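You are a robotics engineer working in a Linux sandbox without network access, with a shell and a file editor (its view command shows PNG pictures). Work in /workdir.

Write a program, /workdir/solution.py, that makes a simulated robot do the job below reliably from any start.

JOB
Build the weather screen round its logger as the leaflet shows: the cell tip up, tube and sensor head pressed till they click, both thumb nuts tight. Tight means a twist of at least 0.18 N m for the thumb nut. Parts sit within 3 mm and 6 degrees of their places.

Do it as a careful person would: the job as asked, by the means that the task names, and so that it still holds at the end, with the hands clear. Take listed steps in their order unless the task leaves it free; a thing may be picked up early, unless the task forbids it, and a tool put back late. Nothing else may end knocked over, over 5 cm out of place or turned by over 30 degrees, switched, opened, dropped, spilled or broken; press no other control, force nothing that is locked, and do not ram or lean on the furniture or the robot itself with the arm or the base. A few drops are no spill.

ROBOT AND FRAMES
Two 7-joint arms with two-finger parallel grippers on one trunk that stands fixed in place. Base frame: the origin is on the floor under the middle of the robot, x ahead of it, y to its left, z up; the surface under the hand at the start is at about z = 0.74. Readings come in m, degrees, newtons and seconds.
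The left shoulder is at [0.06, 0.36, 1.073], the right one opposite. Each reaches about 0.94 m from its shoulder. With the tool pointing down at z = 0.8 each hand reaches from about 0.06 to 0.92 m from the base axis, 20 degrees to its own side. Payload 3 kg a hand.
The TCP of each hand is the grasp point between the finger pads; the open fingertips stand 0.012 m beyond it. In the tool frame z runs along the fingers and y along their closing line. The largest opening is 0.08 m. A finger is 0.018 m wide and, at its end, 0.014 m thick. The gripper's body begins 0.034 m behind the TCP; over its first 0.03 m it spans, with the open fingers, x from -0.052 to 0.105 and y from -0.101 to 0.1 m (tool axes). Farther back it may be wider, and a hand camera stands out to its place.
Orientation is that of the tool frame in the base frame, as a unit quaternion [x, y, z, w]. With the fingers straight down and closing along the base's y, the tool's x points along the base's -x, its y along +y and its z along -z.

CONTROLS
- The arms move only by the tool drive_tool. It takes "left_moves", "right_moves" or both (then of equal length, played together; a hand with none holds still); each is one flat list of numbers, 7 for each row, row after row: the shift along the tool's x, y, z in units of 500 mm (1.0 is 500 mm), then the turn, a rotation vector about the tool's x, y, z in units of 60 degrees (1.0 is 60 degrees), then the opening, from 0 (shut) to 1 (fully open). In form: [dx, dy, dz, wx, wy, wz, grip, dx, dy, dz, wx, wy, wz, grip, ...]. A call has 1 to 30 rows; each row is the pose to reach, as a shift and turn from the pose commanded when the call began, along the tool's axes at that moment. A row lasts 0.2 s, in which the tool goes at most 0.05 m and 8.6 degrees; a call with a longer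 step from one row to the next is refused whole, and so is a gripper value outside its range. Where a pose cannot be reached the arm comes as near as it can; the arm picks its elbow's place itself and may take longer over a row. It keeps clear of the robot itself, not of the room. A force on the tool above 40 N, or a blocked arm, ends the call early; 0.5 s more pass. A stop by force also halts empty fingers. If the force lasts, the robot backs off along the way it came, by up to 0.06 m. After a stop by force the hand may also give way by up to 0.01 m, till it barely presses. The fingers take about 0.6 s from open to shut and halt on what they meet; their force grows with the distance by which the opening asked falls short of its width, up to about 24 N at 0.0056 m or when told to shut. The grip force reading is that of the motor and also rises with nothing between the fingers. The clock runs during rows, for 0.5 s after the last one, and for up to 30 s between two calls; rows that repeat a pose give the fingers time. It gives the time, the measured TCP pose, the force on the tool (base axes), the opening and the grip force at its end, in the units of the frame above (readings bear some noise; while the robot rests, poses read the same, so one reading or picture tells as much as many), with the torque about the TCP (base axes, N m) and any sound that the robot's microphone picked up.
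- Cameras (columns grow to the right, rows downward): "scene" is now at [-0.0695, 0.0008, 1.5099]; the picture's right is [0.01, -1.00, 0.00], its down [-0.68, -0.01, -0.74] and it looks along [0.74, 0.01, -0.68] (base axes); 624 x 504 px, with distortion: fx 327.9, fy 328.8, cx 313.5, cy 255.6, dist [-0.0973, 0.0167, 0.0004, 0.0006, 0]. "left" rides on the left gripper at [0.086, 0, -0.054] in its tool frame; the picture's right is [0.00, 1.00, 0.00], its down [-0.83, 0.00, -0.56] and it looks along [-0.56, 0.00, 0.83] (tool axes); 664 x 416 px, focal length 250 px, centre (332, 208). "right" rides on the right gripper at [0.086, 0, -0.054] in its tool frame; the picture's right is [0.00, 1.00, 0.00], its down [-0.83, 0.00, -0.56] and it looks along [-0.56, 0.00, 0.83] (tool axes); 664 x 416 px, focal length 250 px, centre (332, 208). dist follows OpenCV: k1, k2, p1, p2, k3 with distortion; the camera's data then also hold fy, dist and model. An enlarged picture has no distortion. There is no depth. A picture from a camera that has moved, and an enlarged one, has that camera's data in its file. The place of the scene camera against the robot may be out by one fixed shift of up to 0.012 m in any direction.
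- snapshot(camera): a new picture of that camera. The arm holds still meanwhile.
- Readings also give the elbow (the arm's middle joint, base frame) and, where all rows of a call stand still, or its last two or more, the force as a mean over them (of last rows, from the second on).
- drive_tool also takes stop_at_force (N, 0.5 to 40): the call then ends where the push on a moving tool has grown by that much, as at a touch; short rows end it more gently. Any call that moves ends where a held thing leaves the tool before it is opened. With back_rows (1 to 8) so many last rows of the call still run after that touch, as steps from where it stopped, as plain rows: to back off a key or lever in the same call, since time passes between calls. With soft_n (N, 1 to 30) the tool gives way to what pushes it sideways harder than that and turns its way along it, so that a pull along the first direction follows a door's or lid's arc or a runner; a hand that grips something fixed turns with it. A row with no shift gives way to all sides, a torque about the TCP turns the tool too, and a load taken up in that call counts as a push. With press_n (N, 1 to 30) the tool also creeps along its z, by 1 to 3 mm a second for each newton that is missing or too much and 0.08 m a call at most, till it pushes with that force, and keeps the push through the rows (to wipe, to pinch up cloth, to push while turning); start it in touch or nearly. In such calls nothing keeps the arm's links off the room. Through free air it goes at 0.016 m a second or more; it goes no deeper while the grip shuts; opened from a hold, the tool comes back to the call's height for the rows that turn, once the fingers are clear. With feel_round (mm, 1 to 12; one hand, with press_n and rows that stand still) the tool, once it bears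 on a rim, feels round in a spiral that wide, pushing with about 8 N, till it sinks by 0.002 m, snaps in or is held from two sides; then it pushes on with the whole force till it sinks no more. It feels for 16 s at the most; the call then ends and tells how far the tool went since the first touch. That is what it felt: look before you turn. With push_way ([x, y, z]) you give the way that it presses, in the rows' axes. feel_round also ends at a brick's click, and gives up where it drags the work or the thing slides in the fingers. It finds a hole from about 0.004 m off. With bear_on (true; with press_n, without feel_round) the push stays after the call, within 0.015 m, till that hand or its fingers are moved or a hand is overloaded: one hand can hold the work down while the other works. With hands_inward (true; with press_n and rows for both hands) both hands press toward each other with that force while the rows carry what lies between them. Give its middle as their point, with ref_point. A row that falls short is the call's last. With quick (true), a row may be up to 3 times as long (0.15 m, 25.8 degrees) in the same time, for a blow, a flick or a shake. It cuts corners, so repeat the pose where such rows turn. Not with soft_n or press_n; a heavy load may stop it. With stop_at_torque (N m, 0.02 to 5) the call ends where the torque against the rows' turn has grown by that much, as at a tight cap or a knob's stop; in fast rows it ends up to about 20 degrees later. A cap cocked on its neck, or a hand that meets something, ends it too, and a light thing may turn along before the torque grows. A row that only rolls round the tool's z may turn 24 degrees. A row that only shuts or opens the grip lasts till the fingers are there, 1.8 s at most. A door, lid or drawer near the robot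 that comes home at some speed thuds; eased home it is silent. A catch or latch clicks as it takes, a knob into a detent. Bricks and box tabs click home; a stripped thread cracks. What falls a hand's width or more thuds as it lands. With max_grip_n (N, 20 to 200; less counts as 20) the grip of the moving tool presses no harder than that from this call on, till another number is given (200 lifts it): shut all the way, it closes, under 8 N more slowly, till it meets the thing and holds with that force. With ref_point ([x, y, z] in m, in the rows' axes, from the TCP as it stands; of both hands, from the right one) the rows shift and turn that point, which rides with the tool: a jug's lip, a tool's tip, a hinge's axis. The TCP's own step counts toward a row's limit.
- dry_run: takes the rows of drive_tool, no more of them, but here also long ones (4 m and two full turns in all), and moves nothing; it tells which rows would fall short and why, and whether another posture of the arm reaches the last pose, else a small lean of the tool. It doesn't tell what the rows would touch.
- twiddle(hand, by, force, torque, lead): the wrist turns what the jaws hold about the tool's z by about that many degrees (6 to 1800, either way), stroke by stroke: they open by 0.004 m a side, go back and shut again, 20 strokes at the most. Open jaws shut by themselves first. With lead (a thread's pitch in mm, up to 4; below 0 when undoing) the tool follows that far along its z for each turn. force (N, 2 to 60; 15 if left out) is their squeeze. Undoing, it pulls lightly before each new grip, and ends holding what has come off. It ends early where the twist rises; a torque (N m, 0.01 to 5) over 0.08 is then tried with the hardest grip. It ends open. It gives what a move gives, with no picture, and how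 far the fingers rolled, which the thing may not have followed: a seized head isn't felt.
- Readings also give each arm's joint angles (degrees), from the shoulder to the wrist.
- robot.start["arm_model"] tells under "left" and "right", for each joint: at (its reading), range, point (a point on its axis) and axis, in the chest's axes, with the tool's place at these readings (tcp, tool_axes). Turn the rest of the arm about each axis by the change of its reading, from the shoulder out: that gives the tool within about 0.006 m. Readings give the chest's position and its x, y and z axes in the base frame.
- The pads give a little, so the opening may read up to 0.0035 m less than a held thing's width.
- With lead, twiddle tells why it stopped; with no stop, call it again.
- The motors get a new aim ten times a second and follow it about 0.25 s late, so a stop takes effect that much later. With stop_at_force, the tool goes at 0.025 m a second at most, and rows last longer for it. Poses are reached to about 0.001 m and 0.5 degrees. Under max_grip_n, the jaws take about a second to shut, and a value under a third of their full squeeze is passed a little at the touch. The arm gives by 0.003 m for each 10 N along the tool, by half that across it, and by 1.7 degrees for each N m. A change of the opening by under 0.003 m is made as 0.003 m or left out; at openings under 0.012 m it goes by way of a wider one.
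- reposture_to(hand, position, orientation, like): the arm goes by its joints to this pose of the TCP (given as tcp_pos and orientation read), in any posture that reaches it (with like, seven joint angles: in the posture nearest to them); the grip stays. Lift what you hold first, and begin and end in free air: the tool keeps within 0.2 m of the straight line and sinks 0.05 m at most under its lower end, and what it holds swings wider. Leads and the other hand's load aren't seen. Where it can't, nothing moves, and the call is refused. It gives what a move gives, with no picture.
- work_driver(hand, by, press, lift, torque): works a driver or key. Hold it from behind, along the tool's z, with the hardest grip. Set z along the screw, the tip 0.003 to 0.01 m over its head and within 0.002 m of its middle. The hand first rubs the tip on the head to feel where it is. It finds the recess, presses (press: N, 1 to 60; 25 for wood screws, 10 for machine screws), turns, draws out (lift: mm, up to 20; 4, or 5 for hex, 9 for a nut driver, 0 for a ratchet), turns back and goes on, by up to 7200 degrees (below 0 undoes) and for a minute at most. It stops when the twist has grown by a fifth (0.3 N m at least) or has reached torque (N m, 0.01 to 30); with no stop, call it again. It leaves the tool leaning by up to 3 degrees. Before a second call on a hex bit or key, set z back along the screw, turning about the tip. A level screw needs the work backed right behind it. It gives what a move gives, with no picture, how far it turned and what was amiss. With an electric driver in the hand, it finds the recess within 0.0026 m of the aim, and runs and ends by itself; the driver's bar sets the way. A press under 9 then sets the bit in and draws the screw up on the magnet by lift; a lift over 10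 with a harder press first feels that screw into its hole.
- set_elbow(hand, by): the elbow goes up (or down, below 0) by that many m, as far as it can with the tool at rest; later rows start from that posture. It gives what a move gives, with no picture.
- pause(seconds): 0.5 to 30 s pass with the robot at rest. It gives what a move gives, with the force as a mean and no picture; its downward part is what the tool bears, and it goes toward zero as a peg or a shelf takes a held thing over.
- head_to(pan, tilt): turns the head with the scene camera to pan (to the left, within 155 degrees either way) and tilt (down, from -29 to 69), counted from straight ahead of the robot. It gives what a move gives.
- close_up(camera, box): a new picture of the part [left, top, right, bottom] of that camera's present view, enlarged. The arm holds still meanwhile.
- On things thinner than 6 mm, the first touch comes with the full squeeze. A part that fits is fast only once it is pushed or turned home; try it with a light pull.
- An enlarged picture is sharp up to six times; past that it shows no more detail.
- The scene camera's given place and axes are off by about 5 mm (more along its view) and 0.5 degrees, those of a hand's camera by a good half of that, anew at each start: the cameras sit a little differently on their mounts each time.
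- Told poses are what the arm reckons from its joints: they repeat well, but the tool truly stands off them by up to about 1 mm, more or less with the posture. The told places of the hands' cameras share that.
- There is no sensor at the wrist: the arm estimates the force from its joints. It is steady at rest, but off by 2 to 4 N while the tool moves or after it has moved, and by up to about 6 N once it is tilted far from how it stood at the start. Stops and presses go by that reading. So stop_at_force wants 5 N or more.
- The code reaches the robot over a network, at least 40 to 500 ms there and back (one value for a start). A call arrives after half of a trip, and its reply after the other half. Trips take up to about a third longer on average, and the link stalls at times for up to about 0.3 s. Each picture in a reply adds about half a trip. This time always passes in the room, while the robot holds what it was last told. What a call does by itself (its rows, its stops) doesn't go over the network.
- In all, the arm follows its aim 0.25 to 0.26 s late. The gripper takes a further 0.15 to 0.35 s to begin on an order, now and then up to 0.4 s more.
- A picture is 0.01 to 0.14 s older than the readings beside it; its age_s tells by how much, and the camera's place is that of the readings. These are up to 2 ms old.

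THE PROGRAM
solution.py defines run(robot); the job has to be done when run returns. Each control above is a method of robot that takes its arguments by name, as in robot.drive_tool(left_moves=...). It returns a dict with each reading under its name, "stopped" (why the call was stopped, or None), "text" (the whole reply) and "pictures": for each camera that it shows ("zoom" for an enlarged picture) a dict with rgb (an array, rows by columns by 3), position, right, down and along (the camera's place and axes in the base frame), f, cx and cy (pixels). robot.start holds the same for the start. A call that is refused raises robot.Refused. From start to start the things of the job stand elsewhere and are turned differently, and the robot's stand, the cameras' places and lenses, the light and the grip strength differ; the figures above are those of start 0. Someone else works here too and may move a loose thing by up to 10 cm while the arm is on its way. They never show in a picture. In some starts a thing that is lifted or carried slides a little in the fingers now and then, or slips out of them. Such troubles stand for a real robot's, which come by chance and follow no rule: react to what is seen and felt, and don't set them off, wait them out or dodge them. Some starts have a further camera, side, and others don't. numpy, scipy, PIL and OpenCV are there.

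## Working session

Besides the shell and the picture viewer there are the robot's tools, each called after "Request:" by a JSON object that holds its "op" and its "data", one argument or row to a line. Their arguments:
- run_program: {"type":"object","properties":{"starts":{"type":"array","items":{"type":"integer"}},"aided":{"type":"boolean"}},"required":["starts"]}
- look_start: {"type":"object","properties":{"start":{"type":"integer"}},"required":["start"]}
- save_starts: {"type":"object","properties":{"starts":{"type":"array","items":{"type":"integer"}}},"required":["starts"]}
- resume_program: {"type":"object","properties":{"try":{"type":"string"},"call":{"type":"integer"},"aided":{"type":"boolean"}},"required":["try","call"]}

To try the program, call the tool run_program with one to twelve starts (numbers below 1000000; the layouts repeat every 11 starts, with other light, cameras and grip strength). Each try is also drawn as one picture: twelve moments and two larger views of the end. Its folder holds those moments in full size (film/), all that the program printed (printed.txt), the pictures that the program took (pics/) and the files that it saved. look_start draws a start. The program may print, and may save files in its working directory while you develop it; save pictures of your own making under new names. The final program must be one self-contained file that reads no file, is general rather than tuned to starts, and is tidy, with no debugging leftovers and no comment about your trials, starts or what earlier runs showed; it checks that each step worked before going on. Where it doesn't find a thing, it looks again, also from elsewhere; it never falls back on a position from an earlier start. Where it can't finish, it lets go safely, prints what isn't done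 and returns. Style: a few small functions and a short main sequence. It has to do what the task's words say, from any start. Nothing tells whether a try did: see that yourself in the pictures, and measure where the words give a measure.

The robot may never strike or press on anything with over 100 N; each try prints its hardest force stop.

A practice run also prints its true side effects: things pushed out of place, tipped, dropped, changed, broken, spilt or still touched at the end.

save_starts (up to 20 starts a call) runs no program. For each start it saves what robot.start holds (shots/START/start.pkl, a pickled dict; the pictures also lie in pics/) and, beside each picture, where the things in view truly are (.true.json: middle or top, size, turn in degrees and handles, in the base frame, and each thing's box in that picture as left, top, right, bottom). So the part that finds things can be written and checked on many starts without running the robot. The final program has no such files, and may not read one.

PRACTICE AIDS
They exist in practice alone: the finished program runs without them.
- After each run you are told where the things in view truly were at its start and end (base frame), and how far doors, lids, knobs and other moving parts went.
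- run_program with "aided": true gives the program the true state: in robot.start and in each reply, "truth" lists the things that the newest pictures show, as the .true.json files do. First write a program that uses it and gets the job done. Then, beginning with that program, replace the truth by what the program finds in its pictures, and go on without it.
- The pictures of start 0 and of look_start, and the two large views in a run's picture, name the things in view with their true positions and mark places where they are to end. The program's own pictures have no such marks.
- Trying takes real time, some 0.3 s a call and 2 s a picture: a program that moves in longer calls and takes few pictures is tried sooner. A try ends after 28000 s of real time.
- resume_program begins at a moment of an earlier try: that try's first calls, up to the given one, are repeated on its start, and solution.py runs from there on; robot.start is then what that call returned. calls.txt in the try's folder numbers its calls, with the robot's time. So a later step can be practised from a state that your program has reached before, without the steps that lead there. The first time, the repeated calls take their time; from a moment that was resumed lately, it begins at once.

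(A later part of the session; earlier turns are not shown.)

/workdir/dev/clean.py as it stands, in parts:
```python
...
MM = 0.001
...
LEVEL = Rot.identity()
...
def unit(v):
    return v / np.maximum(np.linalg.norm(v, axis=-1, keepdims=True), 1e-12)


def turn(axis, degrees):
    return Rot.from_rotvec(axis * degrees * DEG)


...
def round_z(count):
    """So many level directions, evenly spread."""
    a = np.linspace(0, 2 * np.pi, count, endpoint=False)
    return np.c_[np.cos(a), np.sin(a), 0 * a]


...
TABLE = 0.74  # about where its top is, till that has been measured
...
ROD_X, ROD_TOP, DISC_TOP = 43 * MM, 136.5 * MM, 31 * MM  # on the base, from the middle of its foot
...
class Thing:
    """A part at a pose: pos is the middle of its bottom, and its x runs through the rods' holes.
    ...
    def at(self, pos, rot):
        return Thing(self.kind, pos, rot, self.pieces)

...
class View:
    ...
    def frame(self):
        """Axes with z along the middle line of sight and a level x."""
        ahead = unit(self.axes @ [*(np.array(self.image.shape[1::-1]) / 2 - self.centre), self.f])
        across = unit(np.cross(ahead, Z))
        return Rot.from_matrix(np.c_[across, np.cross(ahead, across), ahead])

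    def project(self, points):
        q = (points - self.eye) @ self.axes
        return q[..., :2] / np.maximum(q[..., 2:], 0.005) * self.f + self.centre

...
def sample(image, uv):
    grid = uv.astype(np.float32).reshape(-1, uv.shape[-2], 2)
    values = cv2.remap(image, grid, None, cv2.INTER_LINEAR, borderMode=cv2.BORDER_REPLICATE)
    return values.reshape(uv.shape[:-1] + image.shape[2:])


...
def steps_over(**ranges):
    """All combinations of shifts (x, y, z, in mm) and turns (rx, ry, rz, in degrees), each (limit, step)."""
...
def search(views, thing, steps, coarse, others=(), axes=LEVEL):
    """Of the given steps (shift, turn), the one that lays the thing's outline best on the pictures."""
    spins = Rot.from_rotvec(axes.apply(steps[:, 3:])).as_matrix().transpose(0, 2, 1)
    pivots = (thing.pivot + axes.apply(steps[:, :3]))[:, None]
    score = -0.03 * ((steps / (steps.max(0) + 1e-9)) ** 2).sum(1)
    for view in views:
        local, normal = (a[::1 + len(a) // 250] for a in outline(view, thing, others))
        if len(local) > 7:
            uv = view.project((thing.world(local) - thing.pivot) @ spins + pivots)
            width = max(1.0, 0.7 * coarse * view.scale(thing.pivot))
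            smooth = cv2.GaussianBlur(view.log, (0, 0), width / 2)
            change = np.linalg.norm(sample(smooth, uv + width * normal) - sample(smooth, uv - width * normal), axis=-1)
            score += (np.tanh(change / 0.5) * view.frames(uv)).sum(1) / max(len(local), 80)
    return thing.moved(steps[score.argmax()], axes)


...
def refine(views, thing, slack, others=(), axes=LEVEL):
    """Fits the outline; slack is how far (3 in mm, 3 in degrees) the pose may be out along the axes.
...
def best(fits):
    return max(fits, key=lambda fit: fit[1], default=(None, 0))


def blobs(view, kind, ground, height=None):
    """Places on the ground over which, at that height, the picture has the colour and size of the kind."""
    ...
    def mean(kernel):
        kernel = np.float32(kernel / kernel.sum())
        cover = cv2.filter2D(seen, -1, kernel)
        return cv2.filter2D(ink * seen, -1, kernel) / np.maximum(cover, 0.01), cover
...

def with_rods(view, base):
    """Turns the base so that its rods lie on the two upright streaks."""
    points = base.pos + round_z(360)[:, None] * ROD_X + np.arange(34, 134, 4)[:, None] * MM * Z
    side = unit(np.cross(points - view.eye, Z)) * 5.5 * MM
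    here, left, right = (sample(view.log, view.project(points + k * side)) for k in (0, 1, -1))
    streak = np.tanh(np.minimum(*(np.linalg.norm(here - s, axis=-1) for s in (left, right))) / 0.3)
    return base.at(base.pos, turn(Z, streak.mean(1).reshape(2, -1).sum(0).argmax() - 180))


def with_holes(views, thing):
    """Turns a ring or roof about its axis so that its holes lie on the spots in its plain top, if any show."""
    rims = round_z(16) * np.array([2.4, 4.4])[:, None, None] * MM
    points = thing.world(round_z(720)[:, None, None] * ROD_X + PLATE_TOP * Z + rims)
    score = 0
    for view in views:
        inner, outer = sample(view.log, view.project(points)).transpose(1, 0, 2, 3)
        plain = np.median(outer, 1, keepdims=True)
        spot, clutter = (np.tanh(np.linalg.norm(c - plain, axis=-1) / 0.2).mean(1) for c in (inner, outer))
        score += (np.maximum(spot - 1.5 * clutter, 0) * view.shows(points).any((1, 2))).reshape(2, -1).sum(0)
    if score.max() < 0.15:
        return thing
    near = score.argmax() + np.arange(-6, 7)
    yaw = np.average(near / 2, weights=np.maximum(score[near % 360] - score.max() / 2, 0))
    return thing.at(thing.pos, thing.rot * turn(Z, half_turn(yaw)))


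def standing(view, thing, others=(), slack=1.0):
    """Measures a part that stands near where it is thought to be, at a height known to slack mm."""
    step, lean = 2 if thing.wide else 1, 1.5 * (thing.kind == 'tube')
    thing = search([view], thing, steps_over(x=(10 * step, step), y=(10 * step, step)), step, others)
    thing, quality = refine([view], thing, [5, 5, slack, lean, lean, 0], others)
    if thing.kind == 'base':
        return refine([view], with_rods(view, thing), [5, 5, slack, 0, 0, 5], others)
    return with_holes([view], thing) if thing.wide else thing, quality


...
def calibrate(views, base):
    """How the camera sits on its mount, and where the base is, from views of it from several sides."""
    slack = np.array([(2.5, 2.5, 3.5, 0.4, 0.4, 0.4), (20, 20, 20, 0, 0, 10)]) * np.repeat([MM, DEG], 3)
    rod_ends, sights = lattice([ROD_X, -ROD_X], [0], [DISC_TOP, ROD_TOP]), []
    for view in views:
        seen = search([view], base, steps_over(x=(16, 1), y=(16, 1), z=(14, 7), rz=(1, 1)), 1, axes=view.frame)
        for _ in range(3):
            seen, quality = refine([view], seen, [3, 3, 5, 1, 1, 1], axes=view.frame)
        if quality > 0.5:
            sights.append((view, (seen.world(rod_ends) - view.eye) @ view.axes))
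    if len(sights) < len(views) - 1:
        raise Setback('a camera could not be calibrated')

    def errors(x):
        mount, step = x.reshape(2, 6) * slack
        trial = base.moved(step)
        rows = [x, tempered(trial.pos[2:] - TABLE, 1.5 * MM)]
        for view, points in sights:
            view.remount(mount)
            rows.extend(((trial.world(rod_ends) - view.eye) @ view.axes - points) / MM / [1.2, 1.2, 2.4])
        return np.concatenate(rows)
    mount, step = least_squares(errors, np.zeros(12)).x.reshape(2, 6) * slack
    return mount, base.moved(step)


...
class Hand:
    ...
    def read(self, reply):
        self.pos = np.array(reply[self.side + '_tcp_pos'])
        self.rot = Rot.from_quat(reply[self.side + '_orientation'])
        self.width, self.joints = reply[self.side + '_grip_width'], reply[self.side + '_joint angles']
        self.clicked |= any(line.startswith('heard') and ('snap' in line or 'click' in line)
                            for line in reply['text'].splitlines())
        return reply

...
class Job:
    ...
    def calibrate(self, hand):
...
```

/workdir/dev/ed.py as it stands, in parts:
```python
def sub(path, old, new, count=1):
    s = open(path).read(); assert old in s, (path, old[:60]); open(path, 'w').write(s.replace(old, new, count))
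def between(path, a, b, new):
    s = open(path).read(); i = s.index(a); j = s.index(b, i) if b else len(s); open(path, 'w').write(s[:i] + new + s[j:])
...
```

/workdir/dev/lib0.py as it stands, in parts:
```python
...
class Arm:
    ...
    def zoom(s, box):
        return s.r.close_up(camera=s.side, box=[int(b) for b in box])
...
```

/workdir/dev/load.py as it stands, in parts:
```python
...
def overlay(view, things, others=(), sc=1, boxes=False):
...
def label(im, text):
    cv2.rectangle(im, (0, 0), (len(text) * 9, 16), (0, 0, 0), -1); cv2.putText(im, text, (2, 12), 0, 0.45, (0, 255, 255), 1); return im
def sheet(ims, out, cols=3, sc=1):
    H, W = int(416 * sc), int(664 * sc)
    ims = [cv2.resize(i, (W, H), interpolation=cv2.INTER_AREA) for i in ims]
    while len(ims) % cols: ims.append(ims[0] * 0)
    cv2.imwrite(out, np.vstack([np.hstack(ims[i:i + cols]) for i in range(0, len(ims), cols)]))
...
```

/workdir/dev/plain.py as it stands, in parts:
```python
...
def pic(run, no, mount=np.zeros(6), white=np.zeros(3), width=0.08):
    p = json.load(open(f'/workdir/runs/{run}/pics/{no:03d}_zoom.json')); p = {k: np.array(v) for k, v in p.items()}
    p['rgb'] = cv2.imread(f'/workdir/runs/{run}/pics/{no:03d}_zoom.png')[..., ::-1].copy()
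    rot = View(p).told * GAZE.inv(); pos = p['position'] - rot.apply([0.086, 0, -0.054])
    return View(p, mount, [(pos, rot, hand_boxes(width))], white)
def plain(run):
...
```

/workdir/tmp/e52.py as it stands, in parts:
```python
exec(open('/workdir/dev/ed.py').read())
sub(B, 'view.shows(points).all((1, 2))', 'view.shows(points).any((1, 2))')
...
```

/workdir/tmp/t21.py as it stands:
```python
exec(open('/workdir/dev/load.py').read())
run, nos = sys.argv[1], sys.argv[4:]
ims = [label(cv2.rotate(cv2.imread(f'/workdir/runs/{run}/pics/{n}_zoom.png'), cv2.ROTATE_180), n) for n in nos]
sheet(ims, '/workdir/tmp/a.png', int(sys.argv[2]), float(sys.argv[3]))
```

View /workdir/tmp/a.png

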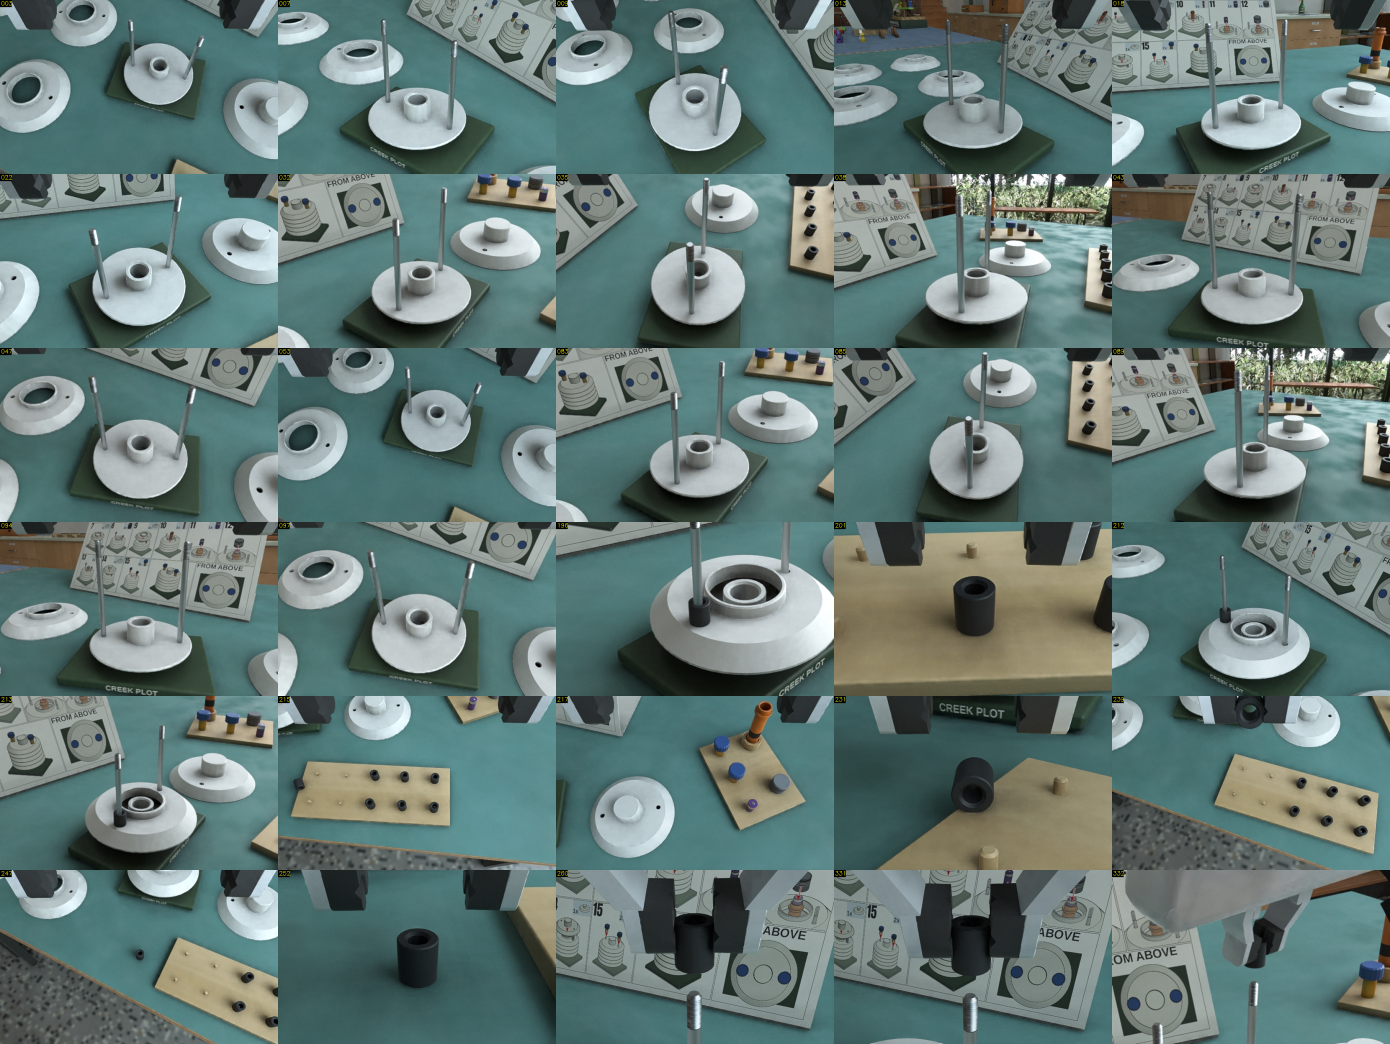

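```bash
cd /workdir && cat dev/mock.py | head -40 && cat dev/load.py && cat > tmp/t28.py <<'EOF'
exec(open('/workdir/dev/plain.py').read())
run = '057_start160'
v = pic(run, 3); base0 = Thing('base', TABLE * Z)
base = best([standing(v, base0.at(p, LEVEL), slack=5) for p in blobs(v, 'base', TABLE)])[0]
print(base.pos * 1000, base.yaw)
m, base = calibrate([pic(run, n) for n in (7, 9, 13, 18, 22)], base); print(m * 1000, base.pos * 1000, base.yaw)
ims = []
for n in 32, 35, 38, 43, 47, 83, 85, 89, 94, 97:
    view = pic(run, n)
    seen = search([view], base, steps_over(x=(16, 1), y=(16, 1), z=(14, 7), rz=(1, 1)), 1, axes=view.frame)
    d = view.frame.inv().apply(seen.pos - base.pos) * 1000
    for _ in range(3):
        seen, quality = refine([view], seen, [3, 3, 5, 1, 1, 1], axes=view.frame)
    print(n, quality, d, view.frame.inv().apply(seen.pos - base.pos) * 1000)
    ims.append(label(overlay(view, [seen]), f'{n} {quality:.2f}'))
sheet(ims[:6], '/workdir/tmp/a.png', 2, 1)
EOF
python tmp/t28.py; sed -n 30,55p runs/057_start160/calls.txt | cut -c1-200
```

```text
exec(open('/workdir/dev/load.py').read())
def yp(rot): return '(%.0f,%.0f)' % (heading(-rot.apply(X)), np.arcsin(-rot.apply(X)[2]) / DEG)
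def mock(run, call):
    L = load(run); st = L['states'][call]
    job = Job.__new__(Job); job.base = unpack(st['base']); job.loose = [unpack(t) for t in st['loose']]; job.snags = []; job.hands = []; job.missed = set()
    for side in ('right', 'left'):
        h = Hand.__new__(Hand); h.side = side; h.sign = 1 if side == 'left' else -1; h.shoulder = np.array([0.06, 0.36 * h.sign, 1.073]); job.hands.append(h)
    job.boards = np.zeros((0, 3))
    import re
    for no in re.findall(r'survey v(\d+)', open(glob.glob(f'/workdir/runs/{run}*')[0] + '/log.txt').read())[:4]:
        v = view_no(run, int(no)); job.boards = np.concatenate([job.boards[~v.shows(job.boards)], boards_in(v, job.table)])
    return job, st['step']
for f in ('a_parts', 'b_seeing', 'c_hands', 'd_job'): exec(compile(open(f'/workdir/dev/{f}.py').read(), f, 'exec'))
import pickle, json, glob, time, sys, os
np.set_printoptions(precision=1, suppress=True, linewidth=200)
def overlay(view, things, others=(), sc=1, boxes=False):
    im = cv2.resize(view.picture['rgb'][..., ::-1], None, fx=sc, fy=sc, interpolation=cv2.INTER_CUBIC).copy()
    if boxes:
        for pos, rot, bs in view.hands:
            for b in bs:
                c = pos + rot.apply(np.array(list(itertools.product(*b.T))))
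                if ((c - view.eye) @ view.axes[:, 2]).min() > 0.01:
                    cv2.polylines(im, [cv2.convexHull((view.project(c) * sc).astype(np.int32))], True, (255, 128, 0), 1)
    for k, t in enumerate(things):
        local, n = outline(view, t, list(others) + [o for o in things if o is not t])
        for u, v in view.project(t.world(local)):
            cv2.circle(im, (int(((u + .5) * sc - .5) * 16), int(((v + .5) * sc - .5) * 16)), 14, (0, 160, 0) if t.kind == 'base' else (0, 0, 255), -1, cv2.LINE_AA, 4)
    return cv2.rotate(im, cv2.ROTATE_180)
def label(im, text):
    cv2.rectangle(im, (0, 0), (len(text) * 9, 16), (0, 0, 0), -1); cv2.putText(im, text, (2, 12), 0, 0.45, (0, 255, 255), 1); return im
def sheet(ims, out, cols=3, sc=1):
    H, W = int(416 * sc), int(664 * sc)
    ims = [cv2.resize(i, (W, H), interpolation=cv2.INTER_AREA) for i in ims]
    while len(ims) % cols: ims.append(ims[0] * 0)
    cv2.imwrite(out, np.vstack([np.hstack(ims[i:i + cols]) for i in range(0, len(ims), cols)]))
def unpack(t):
    return Thing(t[0], t[1], Rot.from_quat(t[2]), [(SOLIDS.get(n, ROD), at) for n, at in t[3]])
_cache = {}
def load(run):
    if run not in _cache: _cache[run] = pickle.load(open(glob.glob(f'/workdir/runs/{run}*')[0] + '/log.pkl', 'rb'))
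    return _cache[run]
def view_no(run, no, eye=None, axes=None):
    e = load(run)['views'][no]; pic = dict(e['picture']); pic['rgb'] = cv2.imdecode(pic['rgb'], 1)
    v = View(pic, e['mount'], e['hands'], e['white']); v.no = no
    if eye is not None: v.eye, v.axes = eye, axes
    return v
def fit_no(run, k):
    f = load(run)['fits'][k]
    return [view_no(run, *v) for v in f['views']], unpack(f['thing']), [unpack(o) for o in f['others']], f
[788.5 -20.8 735.8] -86.35425667178845
[ 0.6  0.8 -1.9 -2.5  0.6  1.5] [787.8 -20.3 739.7] -85.56394449515231
32 0.4745417515274949 [ 7. -1.  7.] [ 6.8 -1.4  9.4]
35 0.4924406047516199 [ 3. -3. -7.] [ 3.4 -2.4 -6.5]
38 0.5251046025104602 [7. 0. 7.] [ 6.2 -1.   4.3]
43 0.7577639751552795 [ 1. -3. -7.] [ 0.6 -2.7 -6.9]
47 0.7718940936863544 [ 1. -2. -7.] [ 1.4 -2.2 -6.4]
83 0.4847250509164969 [7. 0. 7.] [ 6.9 -1.1 12. ]
85 0.46004319654427644 [ 3. -3. -7.] [ 3.4 -2.3 -6.4]
89 0.5094339622641509 [ 7. -0.  7.] [ 6.3 -1.   7.4]
94 0.7867494824016563 [ 1. -3. -7.] [ 0.5 -2.7 -7.2]
97 0.7942973523421588 [ 1. -2. -7.] [ 1.5 -2.1 -6.3]
30 48.9 s drive_tool
31 49.0 s close_up
32 50.3 s drive_tool
33 53.4 s drive_tool
34 55.0 s drive_tool
35 55.2 s close_up
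36 56.5 s drive_tool
37 58.3 s drive_tool
38 58.5 s close_up
39 64.5 s drive_tool
40 67.0 s reposture_to
41 69.6 s drive_tool
42 69.7 s close_up
43 71.5 s drive_tool
44 73.5 s drive_tool
45 73.7 s close_up
46 75.6 s drive_tool
47 75.8 s close_up
48 77.6 s drive_tool
49 79.3 s drive_tool
50 79.4 s close_up
51 80.7 s drive_tool
52 83.8 s drive_tool
53 85.4 s drive_tool
54 85.5 s close_up
55 86.9 s drive_tool
```

View /workdir/tmp/a.png

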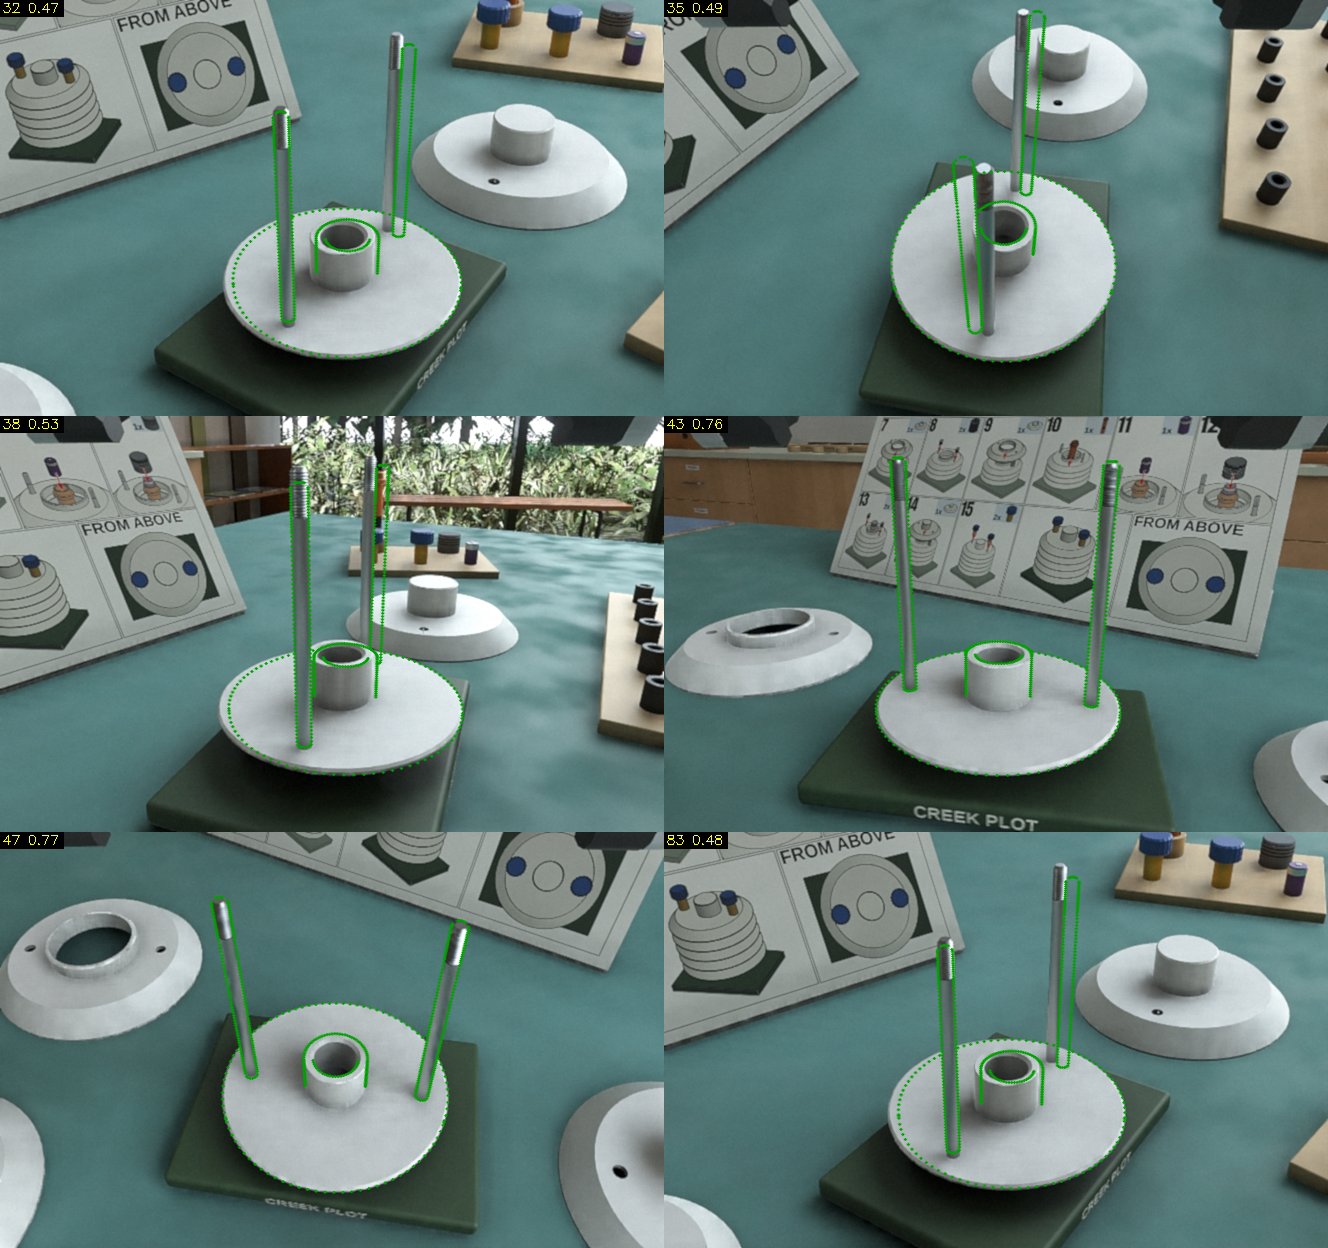

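```bash
cd /workdir && cat > tmp/t28.py <<'EOF'
exec(open('/workdir/dev/plain.py').read())
run = '057_start160'
base0 = Thing('base', TABLE * Z)
for first, ns in (3, (7, 9, 13, 18, 22)), (53, (56, 59, 62, 67, 71)):
    v = pic(run, first)
    base = best([standing(v, base0.at(p, LEVEL), slack=5) for p in blobs(v, 'base', TABLE)])[0]
    print(base.pos * 1000, base.yaw)
    m, base = calibrate([pic(run, n) for n in ns], base); print(m * 1000, base.pos * 1000, base.yaw)
m, base = calibrate([pic(run, n) for n in (32, 35, 38, 43, 47)], base); print(m * 1000, base.pos * 1000, base.yaw)
EOF
python tmp/t28.py; ls runs/057_start160; python tmp/t21.py 057_start154 5 0.42 $(ls runs/057_start154/pics | grep zoom.png | cut -c1-3 | awk '$1>=300 && $1<=360'); cp tmp/a.png tmp/b.png;  python tmp/t21.py 057_start162 5 0.42 $(ls runs/057_start162/pics | grep zoom.png | cut -c1-3 | awk '$1>=425 && $1<=485'); python -c "
import cv2, numpy as np
cv2.imwrite('/workdir/tmp/a.png', np.vstack([cv2.imread('/workdir/tmp/b.png'), cv2.imread('/workdir/tmp/a.png')]))"
```

```text
[788.5 -20.8 735.8] -86.35425667178845
[ 0.6  0.8 -1.9 -2.5  0.6  1.5] [787.8 -20.3 739.7] -85.56394449515231
[787.3 -21.4 737.8] -77.47372859935602
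[-0.3  1.2 -1.2 -3.1  2.8  1.5] [788.3 -20.2 740. ] -78.94147424836106
[ 1.  -2.9  4.3 -0.8  5.9 -3.6] [786.4 -19.9 740.4] -79.01571432649115
calls.txt
film
film.png
pics
printed.txt
solution.py
```

View /workdir/tmp/a.png

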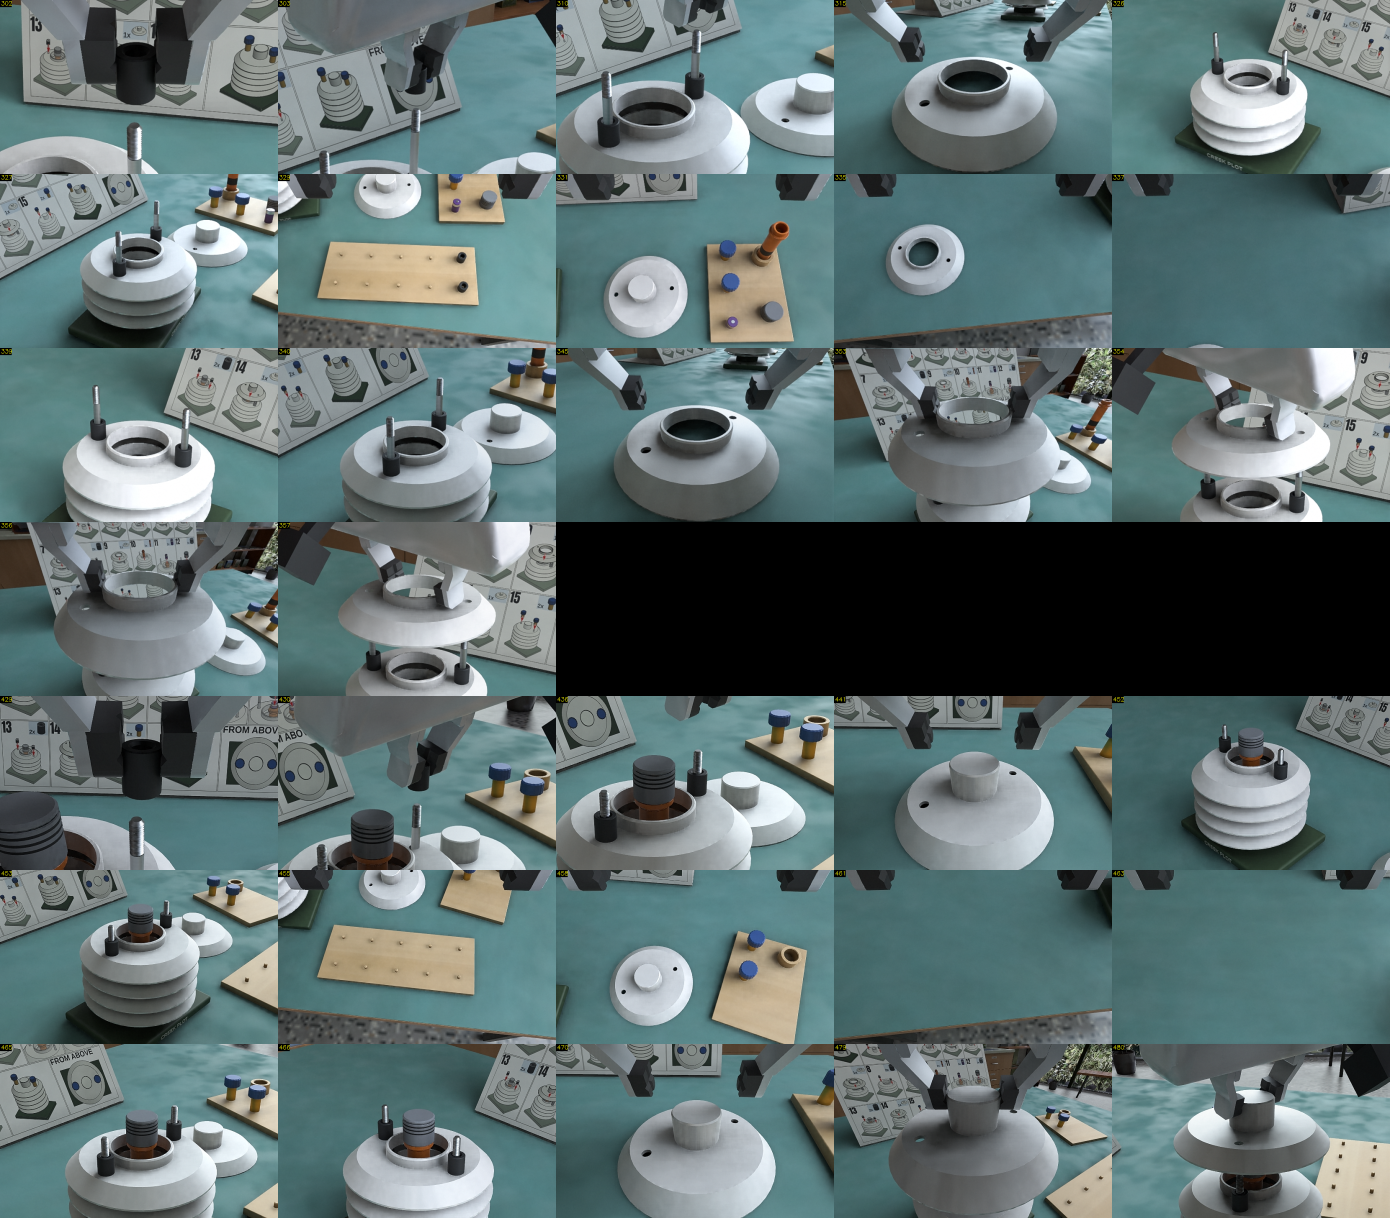

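```bash
cd /workdir && cat dev/ed.py; nproc; ls runs | awk -F_ '{print $1}' | sort | uniq -c | tail -22 | tr '\n' ' '; cat runs/057_start160/printed.txt; ls runs/052_*/ | head -20; grep -n "truth\|true" -r runs/057_start160/calls.txt | head -3
```

```text
def sub(path, old, new, count=1):
    s = open(path).read(); assert old in s, (path, old[:60]); open(path, 'w').write(s.replace(old, new, count))
def between(path, a, b, new):
    s = open(path).read(); i = s.index(a); j = s.index(b, i) if b else len(s); open(path, 'w').write(s[:i] + new + s[j:])
A, B, C, D, XD = (f'/workdir/dev/{n}.py' for n in ('a_parts', 'b_seeing', 'c_hands', 'd_job', 'x_debug'))
2
      6 036       2 037       6 038      11 039       3 040       2 041       2 042       2 043      12 044       4 045      12 046       1 047       2 048       2 049      12 050      12 051      12 052      12 053       1 054       1 055       8 056      12 057 The weather screen is built.
runs/052_start121/:
calls.txt
film
film.png
log.pkl
log.txt
pics
printed.txt
solution.py

runs/052_start129/:
calls.txt
film
film.png
log.pkl
log.txt
pics
printed.txt
solution.py
```

```bash
cd /workdir && cat > tmp/e1.py <<'EOF'
exec(open('/workdir/dev/ed.py').read())
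between(B, 'def with_rods(view, base):', 'def with_holes', '''def rod_streaks(view, base):
    """For each degree that the base may be turned, how clearly upright streaks show where its rods would be."""
    points = base.pos + round_z(360)[:, None] * ROD_X + np.arange(34, 134, 4)[:, None] * MM * Z
    side = unit(np.cross(points - view.eye, Z)) * 5.5 * MM
    here, left, right = (sample(view.log, view.project(points + k * side)) for k in (0, 1, -1))
    streak = np.tanh(np.minimum(*(np.linalg.norm(here - s, axis=-1) for s in (left, right))) / 0.3)
    return streak.mean(1).reshape(2, -1).sum(0)


''')
sub(B, '''        return refine([view], with_rods(view, thing), [5, 5, slack, 0, 0, 5], others)''',
'''        thing = thing.at(thing.pos, turn(Z, rod_streaks(view, thing).argmax() - 180))
        return refine([view], thing, [5, 5, slack, 0, 0, 5], others)''')
sub(B, '''    for view in views:
        seen = search([view], base, steps_over(x=(16, 1), y=(16, 1), z=(14, 7), rz=(1, 1)), 1, axes=view.frame)
''', '''    disc, steps = Thing('base', base.pos, pieces=base.pieces[:1]), steps_over(x=(16, 1), y=(16, 1), z=(14, 3.5))
    discs = [search([view], disc, steps, 1, axes=view.frame) for view in views]
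    base = base.at(base.pos, turn(Z, sum(map(rod_streaks, views, discs)).argmax() - 180))
    for view, disc in zip(views, discs):
        steps = steps_over(x=(3, 1), y=(3, 1), z=(4, 4), rz=(1, 1))
        seen = search([view], base.at(disc.pos, base.rot), steps, 1, axes=view.frame)
''')
EOF
python tmp/e1.py; cat > tmp/t29.py <<'EOF'
exec(open('/workdir/dev/plain.py').read())
old = {}; 
for f in ('a_parts', 'b_seeing'): exec(compile(open(f'/workdir/dev/v057/{f}.py').read(), f, 'exec'), old)
Q = []
def spy(ns):
    f = ns['refine']
    def g(*a, **k):
        r = f(*a, **k); Q.append(r[1]); return r
    ns['refine'] = g
spy(globals()); spy(old)
runs = sorted(os.path.basename(r) for p in sys.argv[1:] for r in glob.glob(f'/workdir/runs/{p}*'))
for run in runs:
    nos = sorted(int(os.path.basename(n)[:3]) for n in glob.glob(f'/workdir/runs/{run}/pics/*zoom.png') if os.path.basename(n)[3] == '_')
    if len(nos) < 14: continue
    v = pic(run, nos[0]); b0 = Thing('base', TABLE * Z)
    b0, q = best([standing(v, b0.at(p, LEVEL), slack=5) for p in blobs(v, 'base', TABLE)])
    line = f'{run} q{q:.2f} {b0.yaw:.1f}'
    for cal in old['calibrate'], calibrate:
        base = b0; line += ' |'
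        for ns in nos[1:6], nos[8:13]:
            Q.clear()
            try: m, base = cal([pic(run, n) for n in ns], base)
            except Exception as e: line += ' FAIL'
            line += f' {base.yaw:.1f} ' + ','.join('%d' % (100 * q) for q in sorted(Q[2::3])[:2])
    print(line, flush=True)
EOF
(OMP_NUM_THREADS=1 python tmp/t29.py 057 051 > tmp/o1.txt 2>&1 &  OMP_NUM_THREADS=1 python tmp/t29.py 053 052 > tmp/o2.txt 2>&1; wait); cat tmp/o1.txt tmp/o2.txt
```

```text
051_start117 q0.88 -82.8 | -83.3 78,82 -83.6 75,75 | -83.3 78,82 -83.6 75,75
051_start118 q0.88 -88.5 | -89.3 66,72 -89.4 74,82 | -89.3 66,72 -90.2 47,52
051_start119 q0.89 -101.5 | -101.7 79,81 -101.9 66,73 | -101.7 79,81 FAIL -101.7 44,45
051_start120 q0.87 -90.9 | -91.7 72,81 -91.8 75,79 | -91.7 72,81 -91.7 49,75
051_start121 q0.86 -74.3 | -74.3 69,77 -74.6 71,76 | -74.3 68,77 -74.4 70,79
051_start122 q0.82 -93.8 | -94.1 74,77 -93.9 72,73 | -94.1 73,77 FAIL -94.1 40,49
051_start123 q0.89 -97.9 | -97.9 75,76 -97.9 76,78 | -97.9 75,76 -97.8 46,76
051_start124 q0.87 -96.0 | -96.3 76,77 -96.6 69,80 | -96.2 75,77 -96.6 69,79
051_start125 q0.86 -78.0 | -78.9 71,76 -79.0 73,81 | -78.9 71,76 -79.0 73,81
051_start126 q0.84 -89.2 | -89.3 72,74 -89.3 73,77 | -89.3 72,74 -89.3 72,78
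051_start127 q0.87 -78.8 | -79.0 79,79 -79.0 74,75 | -79.0 79,80 -79.0 74,75
051_start128 q0.84 -82.5 | -83.4 75,76 -83.6 72,80 | -83.4 75,76 -83.6 71,80
057_start152 q0.88 -101.6 | -101.8 75,82 -101.7 73,77 | -101.9 74,82 -102.8 61,76
057_start153 q0.86 -92.0 | -91.7 71,76 -92.0 71,77 | -91.7 71,76 -92.0 71,77
057_start154 q0.86 -74.6 | -74.3 74,75 -74.4 72,78 | -74.3 75,75 -74.4 72,78
057_start155 q0.84 -93.4 | -94.0 73,82 -94.0 75,76 | -94.0 73,82 -94.4 49,75
057_start156 q0.89 -97.7 | -97.9 71,74 -98.2 73,83 | -97.9 71,74 -98.2 74,83
057_start157 q0.88 -95.4 | -96.3 73,77 -96.6 78,79 | -96.3 73,77 FAIL -96.3 40,49
057_start158 q0.86 -78.8 | -78.7 78,81 -78.9 71,77 | -78.7 77,81 -78.9 72,77
057_start159 q0.84 -88.7 | -89.2 72,81 -89.4 74,78 | -89.2 72,81 -90.3 53,74
057_start160 q0.57 -86.4 | -85.6 50,52 FAIL -85.6 47,49 | -78.9 78,78 -79.0 70,76
057_start161 q0.80 -83.3 | -83.6 80,80 -83.4 65,70 | -83.6 80,80 -83.5 66,70
057_start162 q0.90 -88.6 | -89.2 72,78 -89.1 75,77 | -89.2 71,78 -89.1 48,76
057_start163 q0.90 -101.7 | -101.9 73,74 -101.9 80,82 | -101.9 73,74 -102.0 79,80
052_start121 q0.87 -74.2 | -74.4 69,79 -74.5 72,73 | -74.4 69,79 -74.4 73,78
052_start129 q0.72 -89.8 | -89.2 75,76 -89.3 78,80 | -89.2 75,76 -89.3 78,80
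052_start130 q0.87 -101.7 | -101.9 73,80 -102.0 74,75 | -101.9 72,80 -103.0 61,70
052_start131 q0.85 -91.5 | -91.8 77,81 -91.6 70,75 | -91.8 77,80 -92.0 69,73
052_start132 q0.89 -73.9 | -74.2 77,77 -74.4 70,72 | -74.3 76,78 -74.4 69,73
052_start133 q0.88 -93.8 | -94.0 74,80 -94.0 68,76 | -94.1 73,79 -94.0 69,76
052_start134 q0.82 -97.8 | -97.7 71,76 -98.0 72,72 | -97.7 71,76 FAIL -97.7 45,48
052_start135 q0.80 -95.9 | -96.3 71,72 -96.5 72,74 | -96.3 72,72 FAIL -96.3 43,48
052_start136 q0.76 -77.9 | -78.9 74,77 -78.8 76,79 | -79.3 66,74 -78.8 77,80
052_start137 q0.87 -89.3 | -89.5 68,79 -89.5 67,80 | -89.9 59,68 -89.5 49,67
052_start138 q0.87 -78.8 | -79.0 80,80 -79.1 77,78 | -79.0 80,80 -79.2 76,78
052_start139 q0.83 -83.2 | -83.7 71,73 -83.4 73,78 | -83.7 72,73 -83.4 72,79
053_start140 q0.88 -88.3 | -89.0 74,81 -88.9 69,76 | -89.1 74,82 -89.1 68,78
053_start141 q0.89 -101.7 | -101.8 74,78 -102.1 74,75 | -101.8 74,78 -102.7 74,74
053_start142 q0.75 -91.6 | -91.8 71,79 -91.9 73,73 | -91.8 71,80 -92.0 72,73
053_start143 q0.87 -74.4 | -74.1 77,78 -74.5 73,74 | -74.1 77,78 -74.5 73,74
053_start144 q0.83 -94.0 | -94.0 72,79 -94.3 70,76 | -94.0 72,79 -94.3 70,76
053_start145 q0.86 -97.4 | -98.0 75,83 -98.1 75,77 | -98.0 75,83 -98.1 76,77
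053_start146 q0.80 -95.7 | -96.4 73,76 -96.6 76,76 | -96.4 74,76 -97.0 75,76
053_start147 q0.87 -78.0 | -78.8 72,78 -79.1 71,72 | -78.8 72,78 -79.3 71,73
053_start148 q0.86 -88.8 | -89.2 77,80 -89.5 71,78 | -89.2 77,80 -89.7 71,78
053_start149 q0.82 -78.5 | -79.1 71,72 -78.9 65,68 | -79.1 71,72 -78.9 64,68
053_start150 q0.88 -83.0 | -83.4 78,80 -83.4 69,79 | -83.4 77,80 -83.5 70,79
053_start151 q0.88 -89.1 | -89.2 72,80 -89.4 68,82 | -89.7 51,71 -89.5 69,81
```

```bash
cd /workdir && cp dev/v057/b_seeing.py dev/b_seeing.py && cat > tmp/t30.py <<'EOF'
exec(open('/workdir/dev/plain.py').read())
ims = []
for run, no in ('057_start160', 3), ('052_start129', 0), ('053_start142', 0), ('052_start136', 0):
    no = no or sorted(int(os.path.basename(n)[:3]) for n in glob.glob(f'/workdir/runs/{run}/pics/*zoom.png'))[0]
    view = pic(run, no); b0 = Thing('base', TABLE * Z)
    b, q = best([standing(view, b0.at(p, LEVEL), slack=5) for p in blobs(view, 'base', TABLE)])
    ims.append(label(overlay(view, [b], sc=2)[0:416, 400:1064], f'{run} {q:.2f}'))
    c = search([view], b, steps_over(rz=(12, 1)), 1); c2, q2 = refine([view], c, [5, 5, 5, 0, 0, 5])
    print(run, b.pos * 1000, b.yaw, q, with_rods(view, b).yaw, c.yaw, c2.yaw, c2.pos * 1000, q2)
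sheet(ims, '/workdir/tmp/a.png', 2, 0.8)
EOF
python tmp/t30.py
```

```text
057_start160 [788.5 -20.8 735.8] -86.35425667178845 0.573170731707317 -71.00000000000001 -78.35425667178842 -77.93180697879376 [787.3 -21.3 738. ] 0.8533604887983707
052_start129 [741.  -26.  731.9] -89.83689658027734 0.7230142566191446 -92.0 -89.83689658027734 -89.79425810373046 [741.  -26.  731.8] 0.7352342158859471
053_start142 [741.4 -21.7 737.4] -91.61510607787572 0.7535641547861507 -94.0 -91.61510607787572 -91.48705714092416 [741.5 -21.7 737.2] 0.7510204081632653
052_start136 [744.8 -15.4 738.7] -77.87165350720544 0.7621951219512195 -76.99999999999999 -77.87165350720544 -77.86919030084364 [744.8 -15.4 738.7] 0.7642276422764228
```

View /workdir/tmp/a.png

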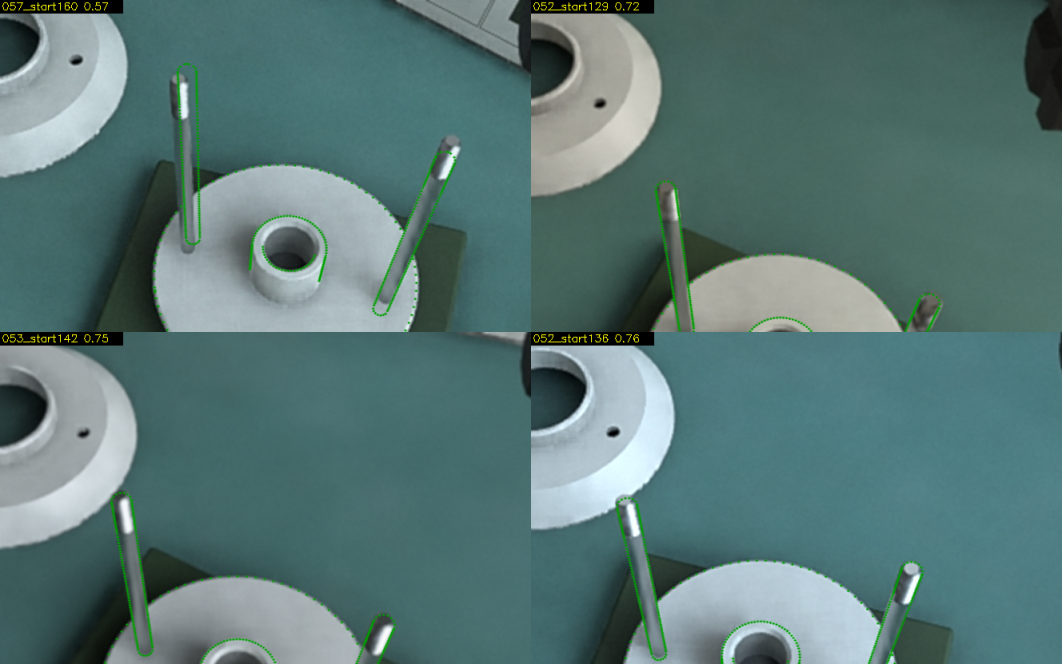

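```bash
cd /workdir && cat > tmp/e1.py <<'EOF'
exec(open('/workdir/dev/ed.py').read())
sub(B, '''        return refine([view], with_rods(view, thing), [5, 5, slack, 0, 0, 5], others)''',
'''        thing = search([view], with_rods(view, thing), steps_over(x=(2, 1), y=(2, 1), rz=(15, 1)), 1, others)
        return refine([view], thing, [5, 5, slack, 0, 0, 5], others)''')
sub(B, '''        if quality > 0.5:
            sights.append''', '''        if quality > 0.56:
            sights.append''')
EOF
python tmp/e1.py; cat > tmp/t30.py <<'EOF'
exec(open('/workdir/dev/plain.py').read())
runs = sorted(os.path.basename(r) for p in sys.argv[1:] for r in glob.glob(f'/workdir/runs/{p}*'))
res = {}
for run in runs:
    nos = sorted(int(os.path.basename(n)[:3]) for n in glob.glob(f'/workdir/runs/{run}/pics/*zoom.png') if os.path.basename(n)[3] == '_')
    if len(nos) < 14 or nos[0] > 6: continue
    v = pic(run, nos[0]); b0 = Thing('base', TABLE * Z)
    b0, q = best([standing(v, b0.at(p, LEVEL), slack=5) for p in blobs(v, 'base', TABLE)])
    res.setdefault(int(run.split('start')[1].split('_')[0]) % 11, []).append('%.0f/%d' % (b0.yaw, q * 100))
for k in sorted(res): print(k, *res[k])
EOF
python tmp/t30.py 039 044 046 050 051 052 053 056 057
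```

```text
0 -74/84 -74/90 -71/76 -73/81 -74/86 -74/88 -74/88 -74/87 -74/87 -74/87
1 -93/84 -94/89 -93/79 -94/76 -94/81 -94/87 -94/83 -94/83 -93/84
2 -97/87 -98/86 -97/89 -98/87 -98/89 -98/81 -97/85 -97/84 -98/89
3 -96/88 -96/86 -96/86 -96/87 -96/87 -96/80 -96/81 -96/82 -95/88
4 -78/84 -78/81 -78/89 -78/82 -78/84 -78/86 -78/76 -78/86 -78/86 -79/88
5 -89/83 -89/85 -89/85 -90/86 -89/84 -89/83 -89/86 -89/85 -89/84
6 -78/83 -79/88 -79/85 -78/86 -76/84 -79/88 -79/87 -79/82 -78/84
7 -83/87 -83/82 -83/76 -83/86 -83/88 -82/84 -83/83 -83/88 -83/79
8 -88/83 -89/84 -89/85 -88/86 -88/87 -90/73 -88/88 -89/89 -88/85 -89/90
9 -101/85 -101/72 -102/80 -101/91 -101/88 -102/86 -102/89 -102/89 -102/88 -102/90
10 -91/80 -92/87 -91/83 -92/91 -91/86 -91/85 -91/74 -91/74 -92/86
```

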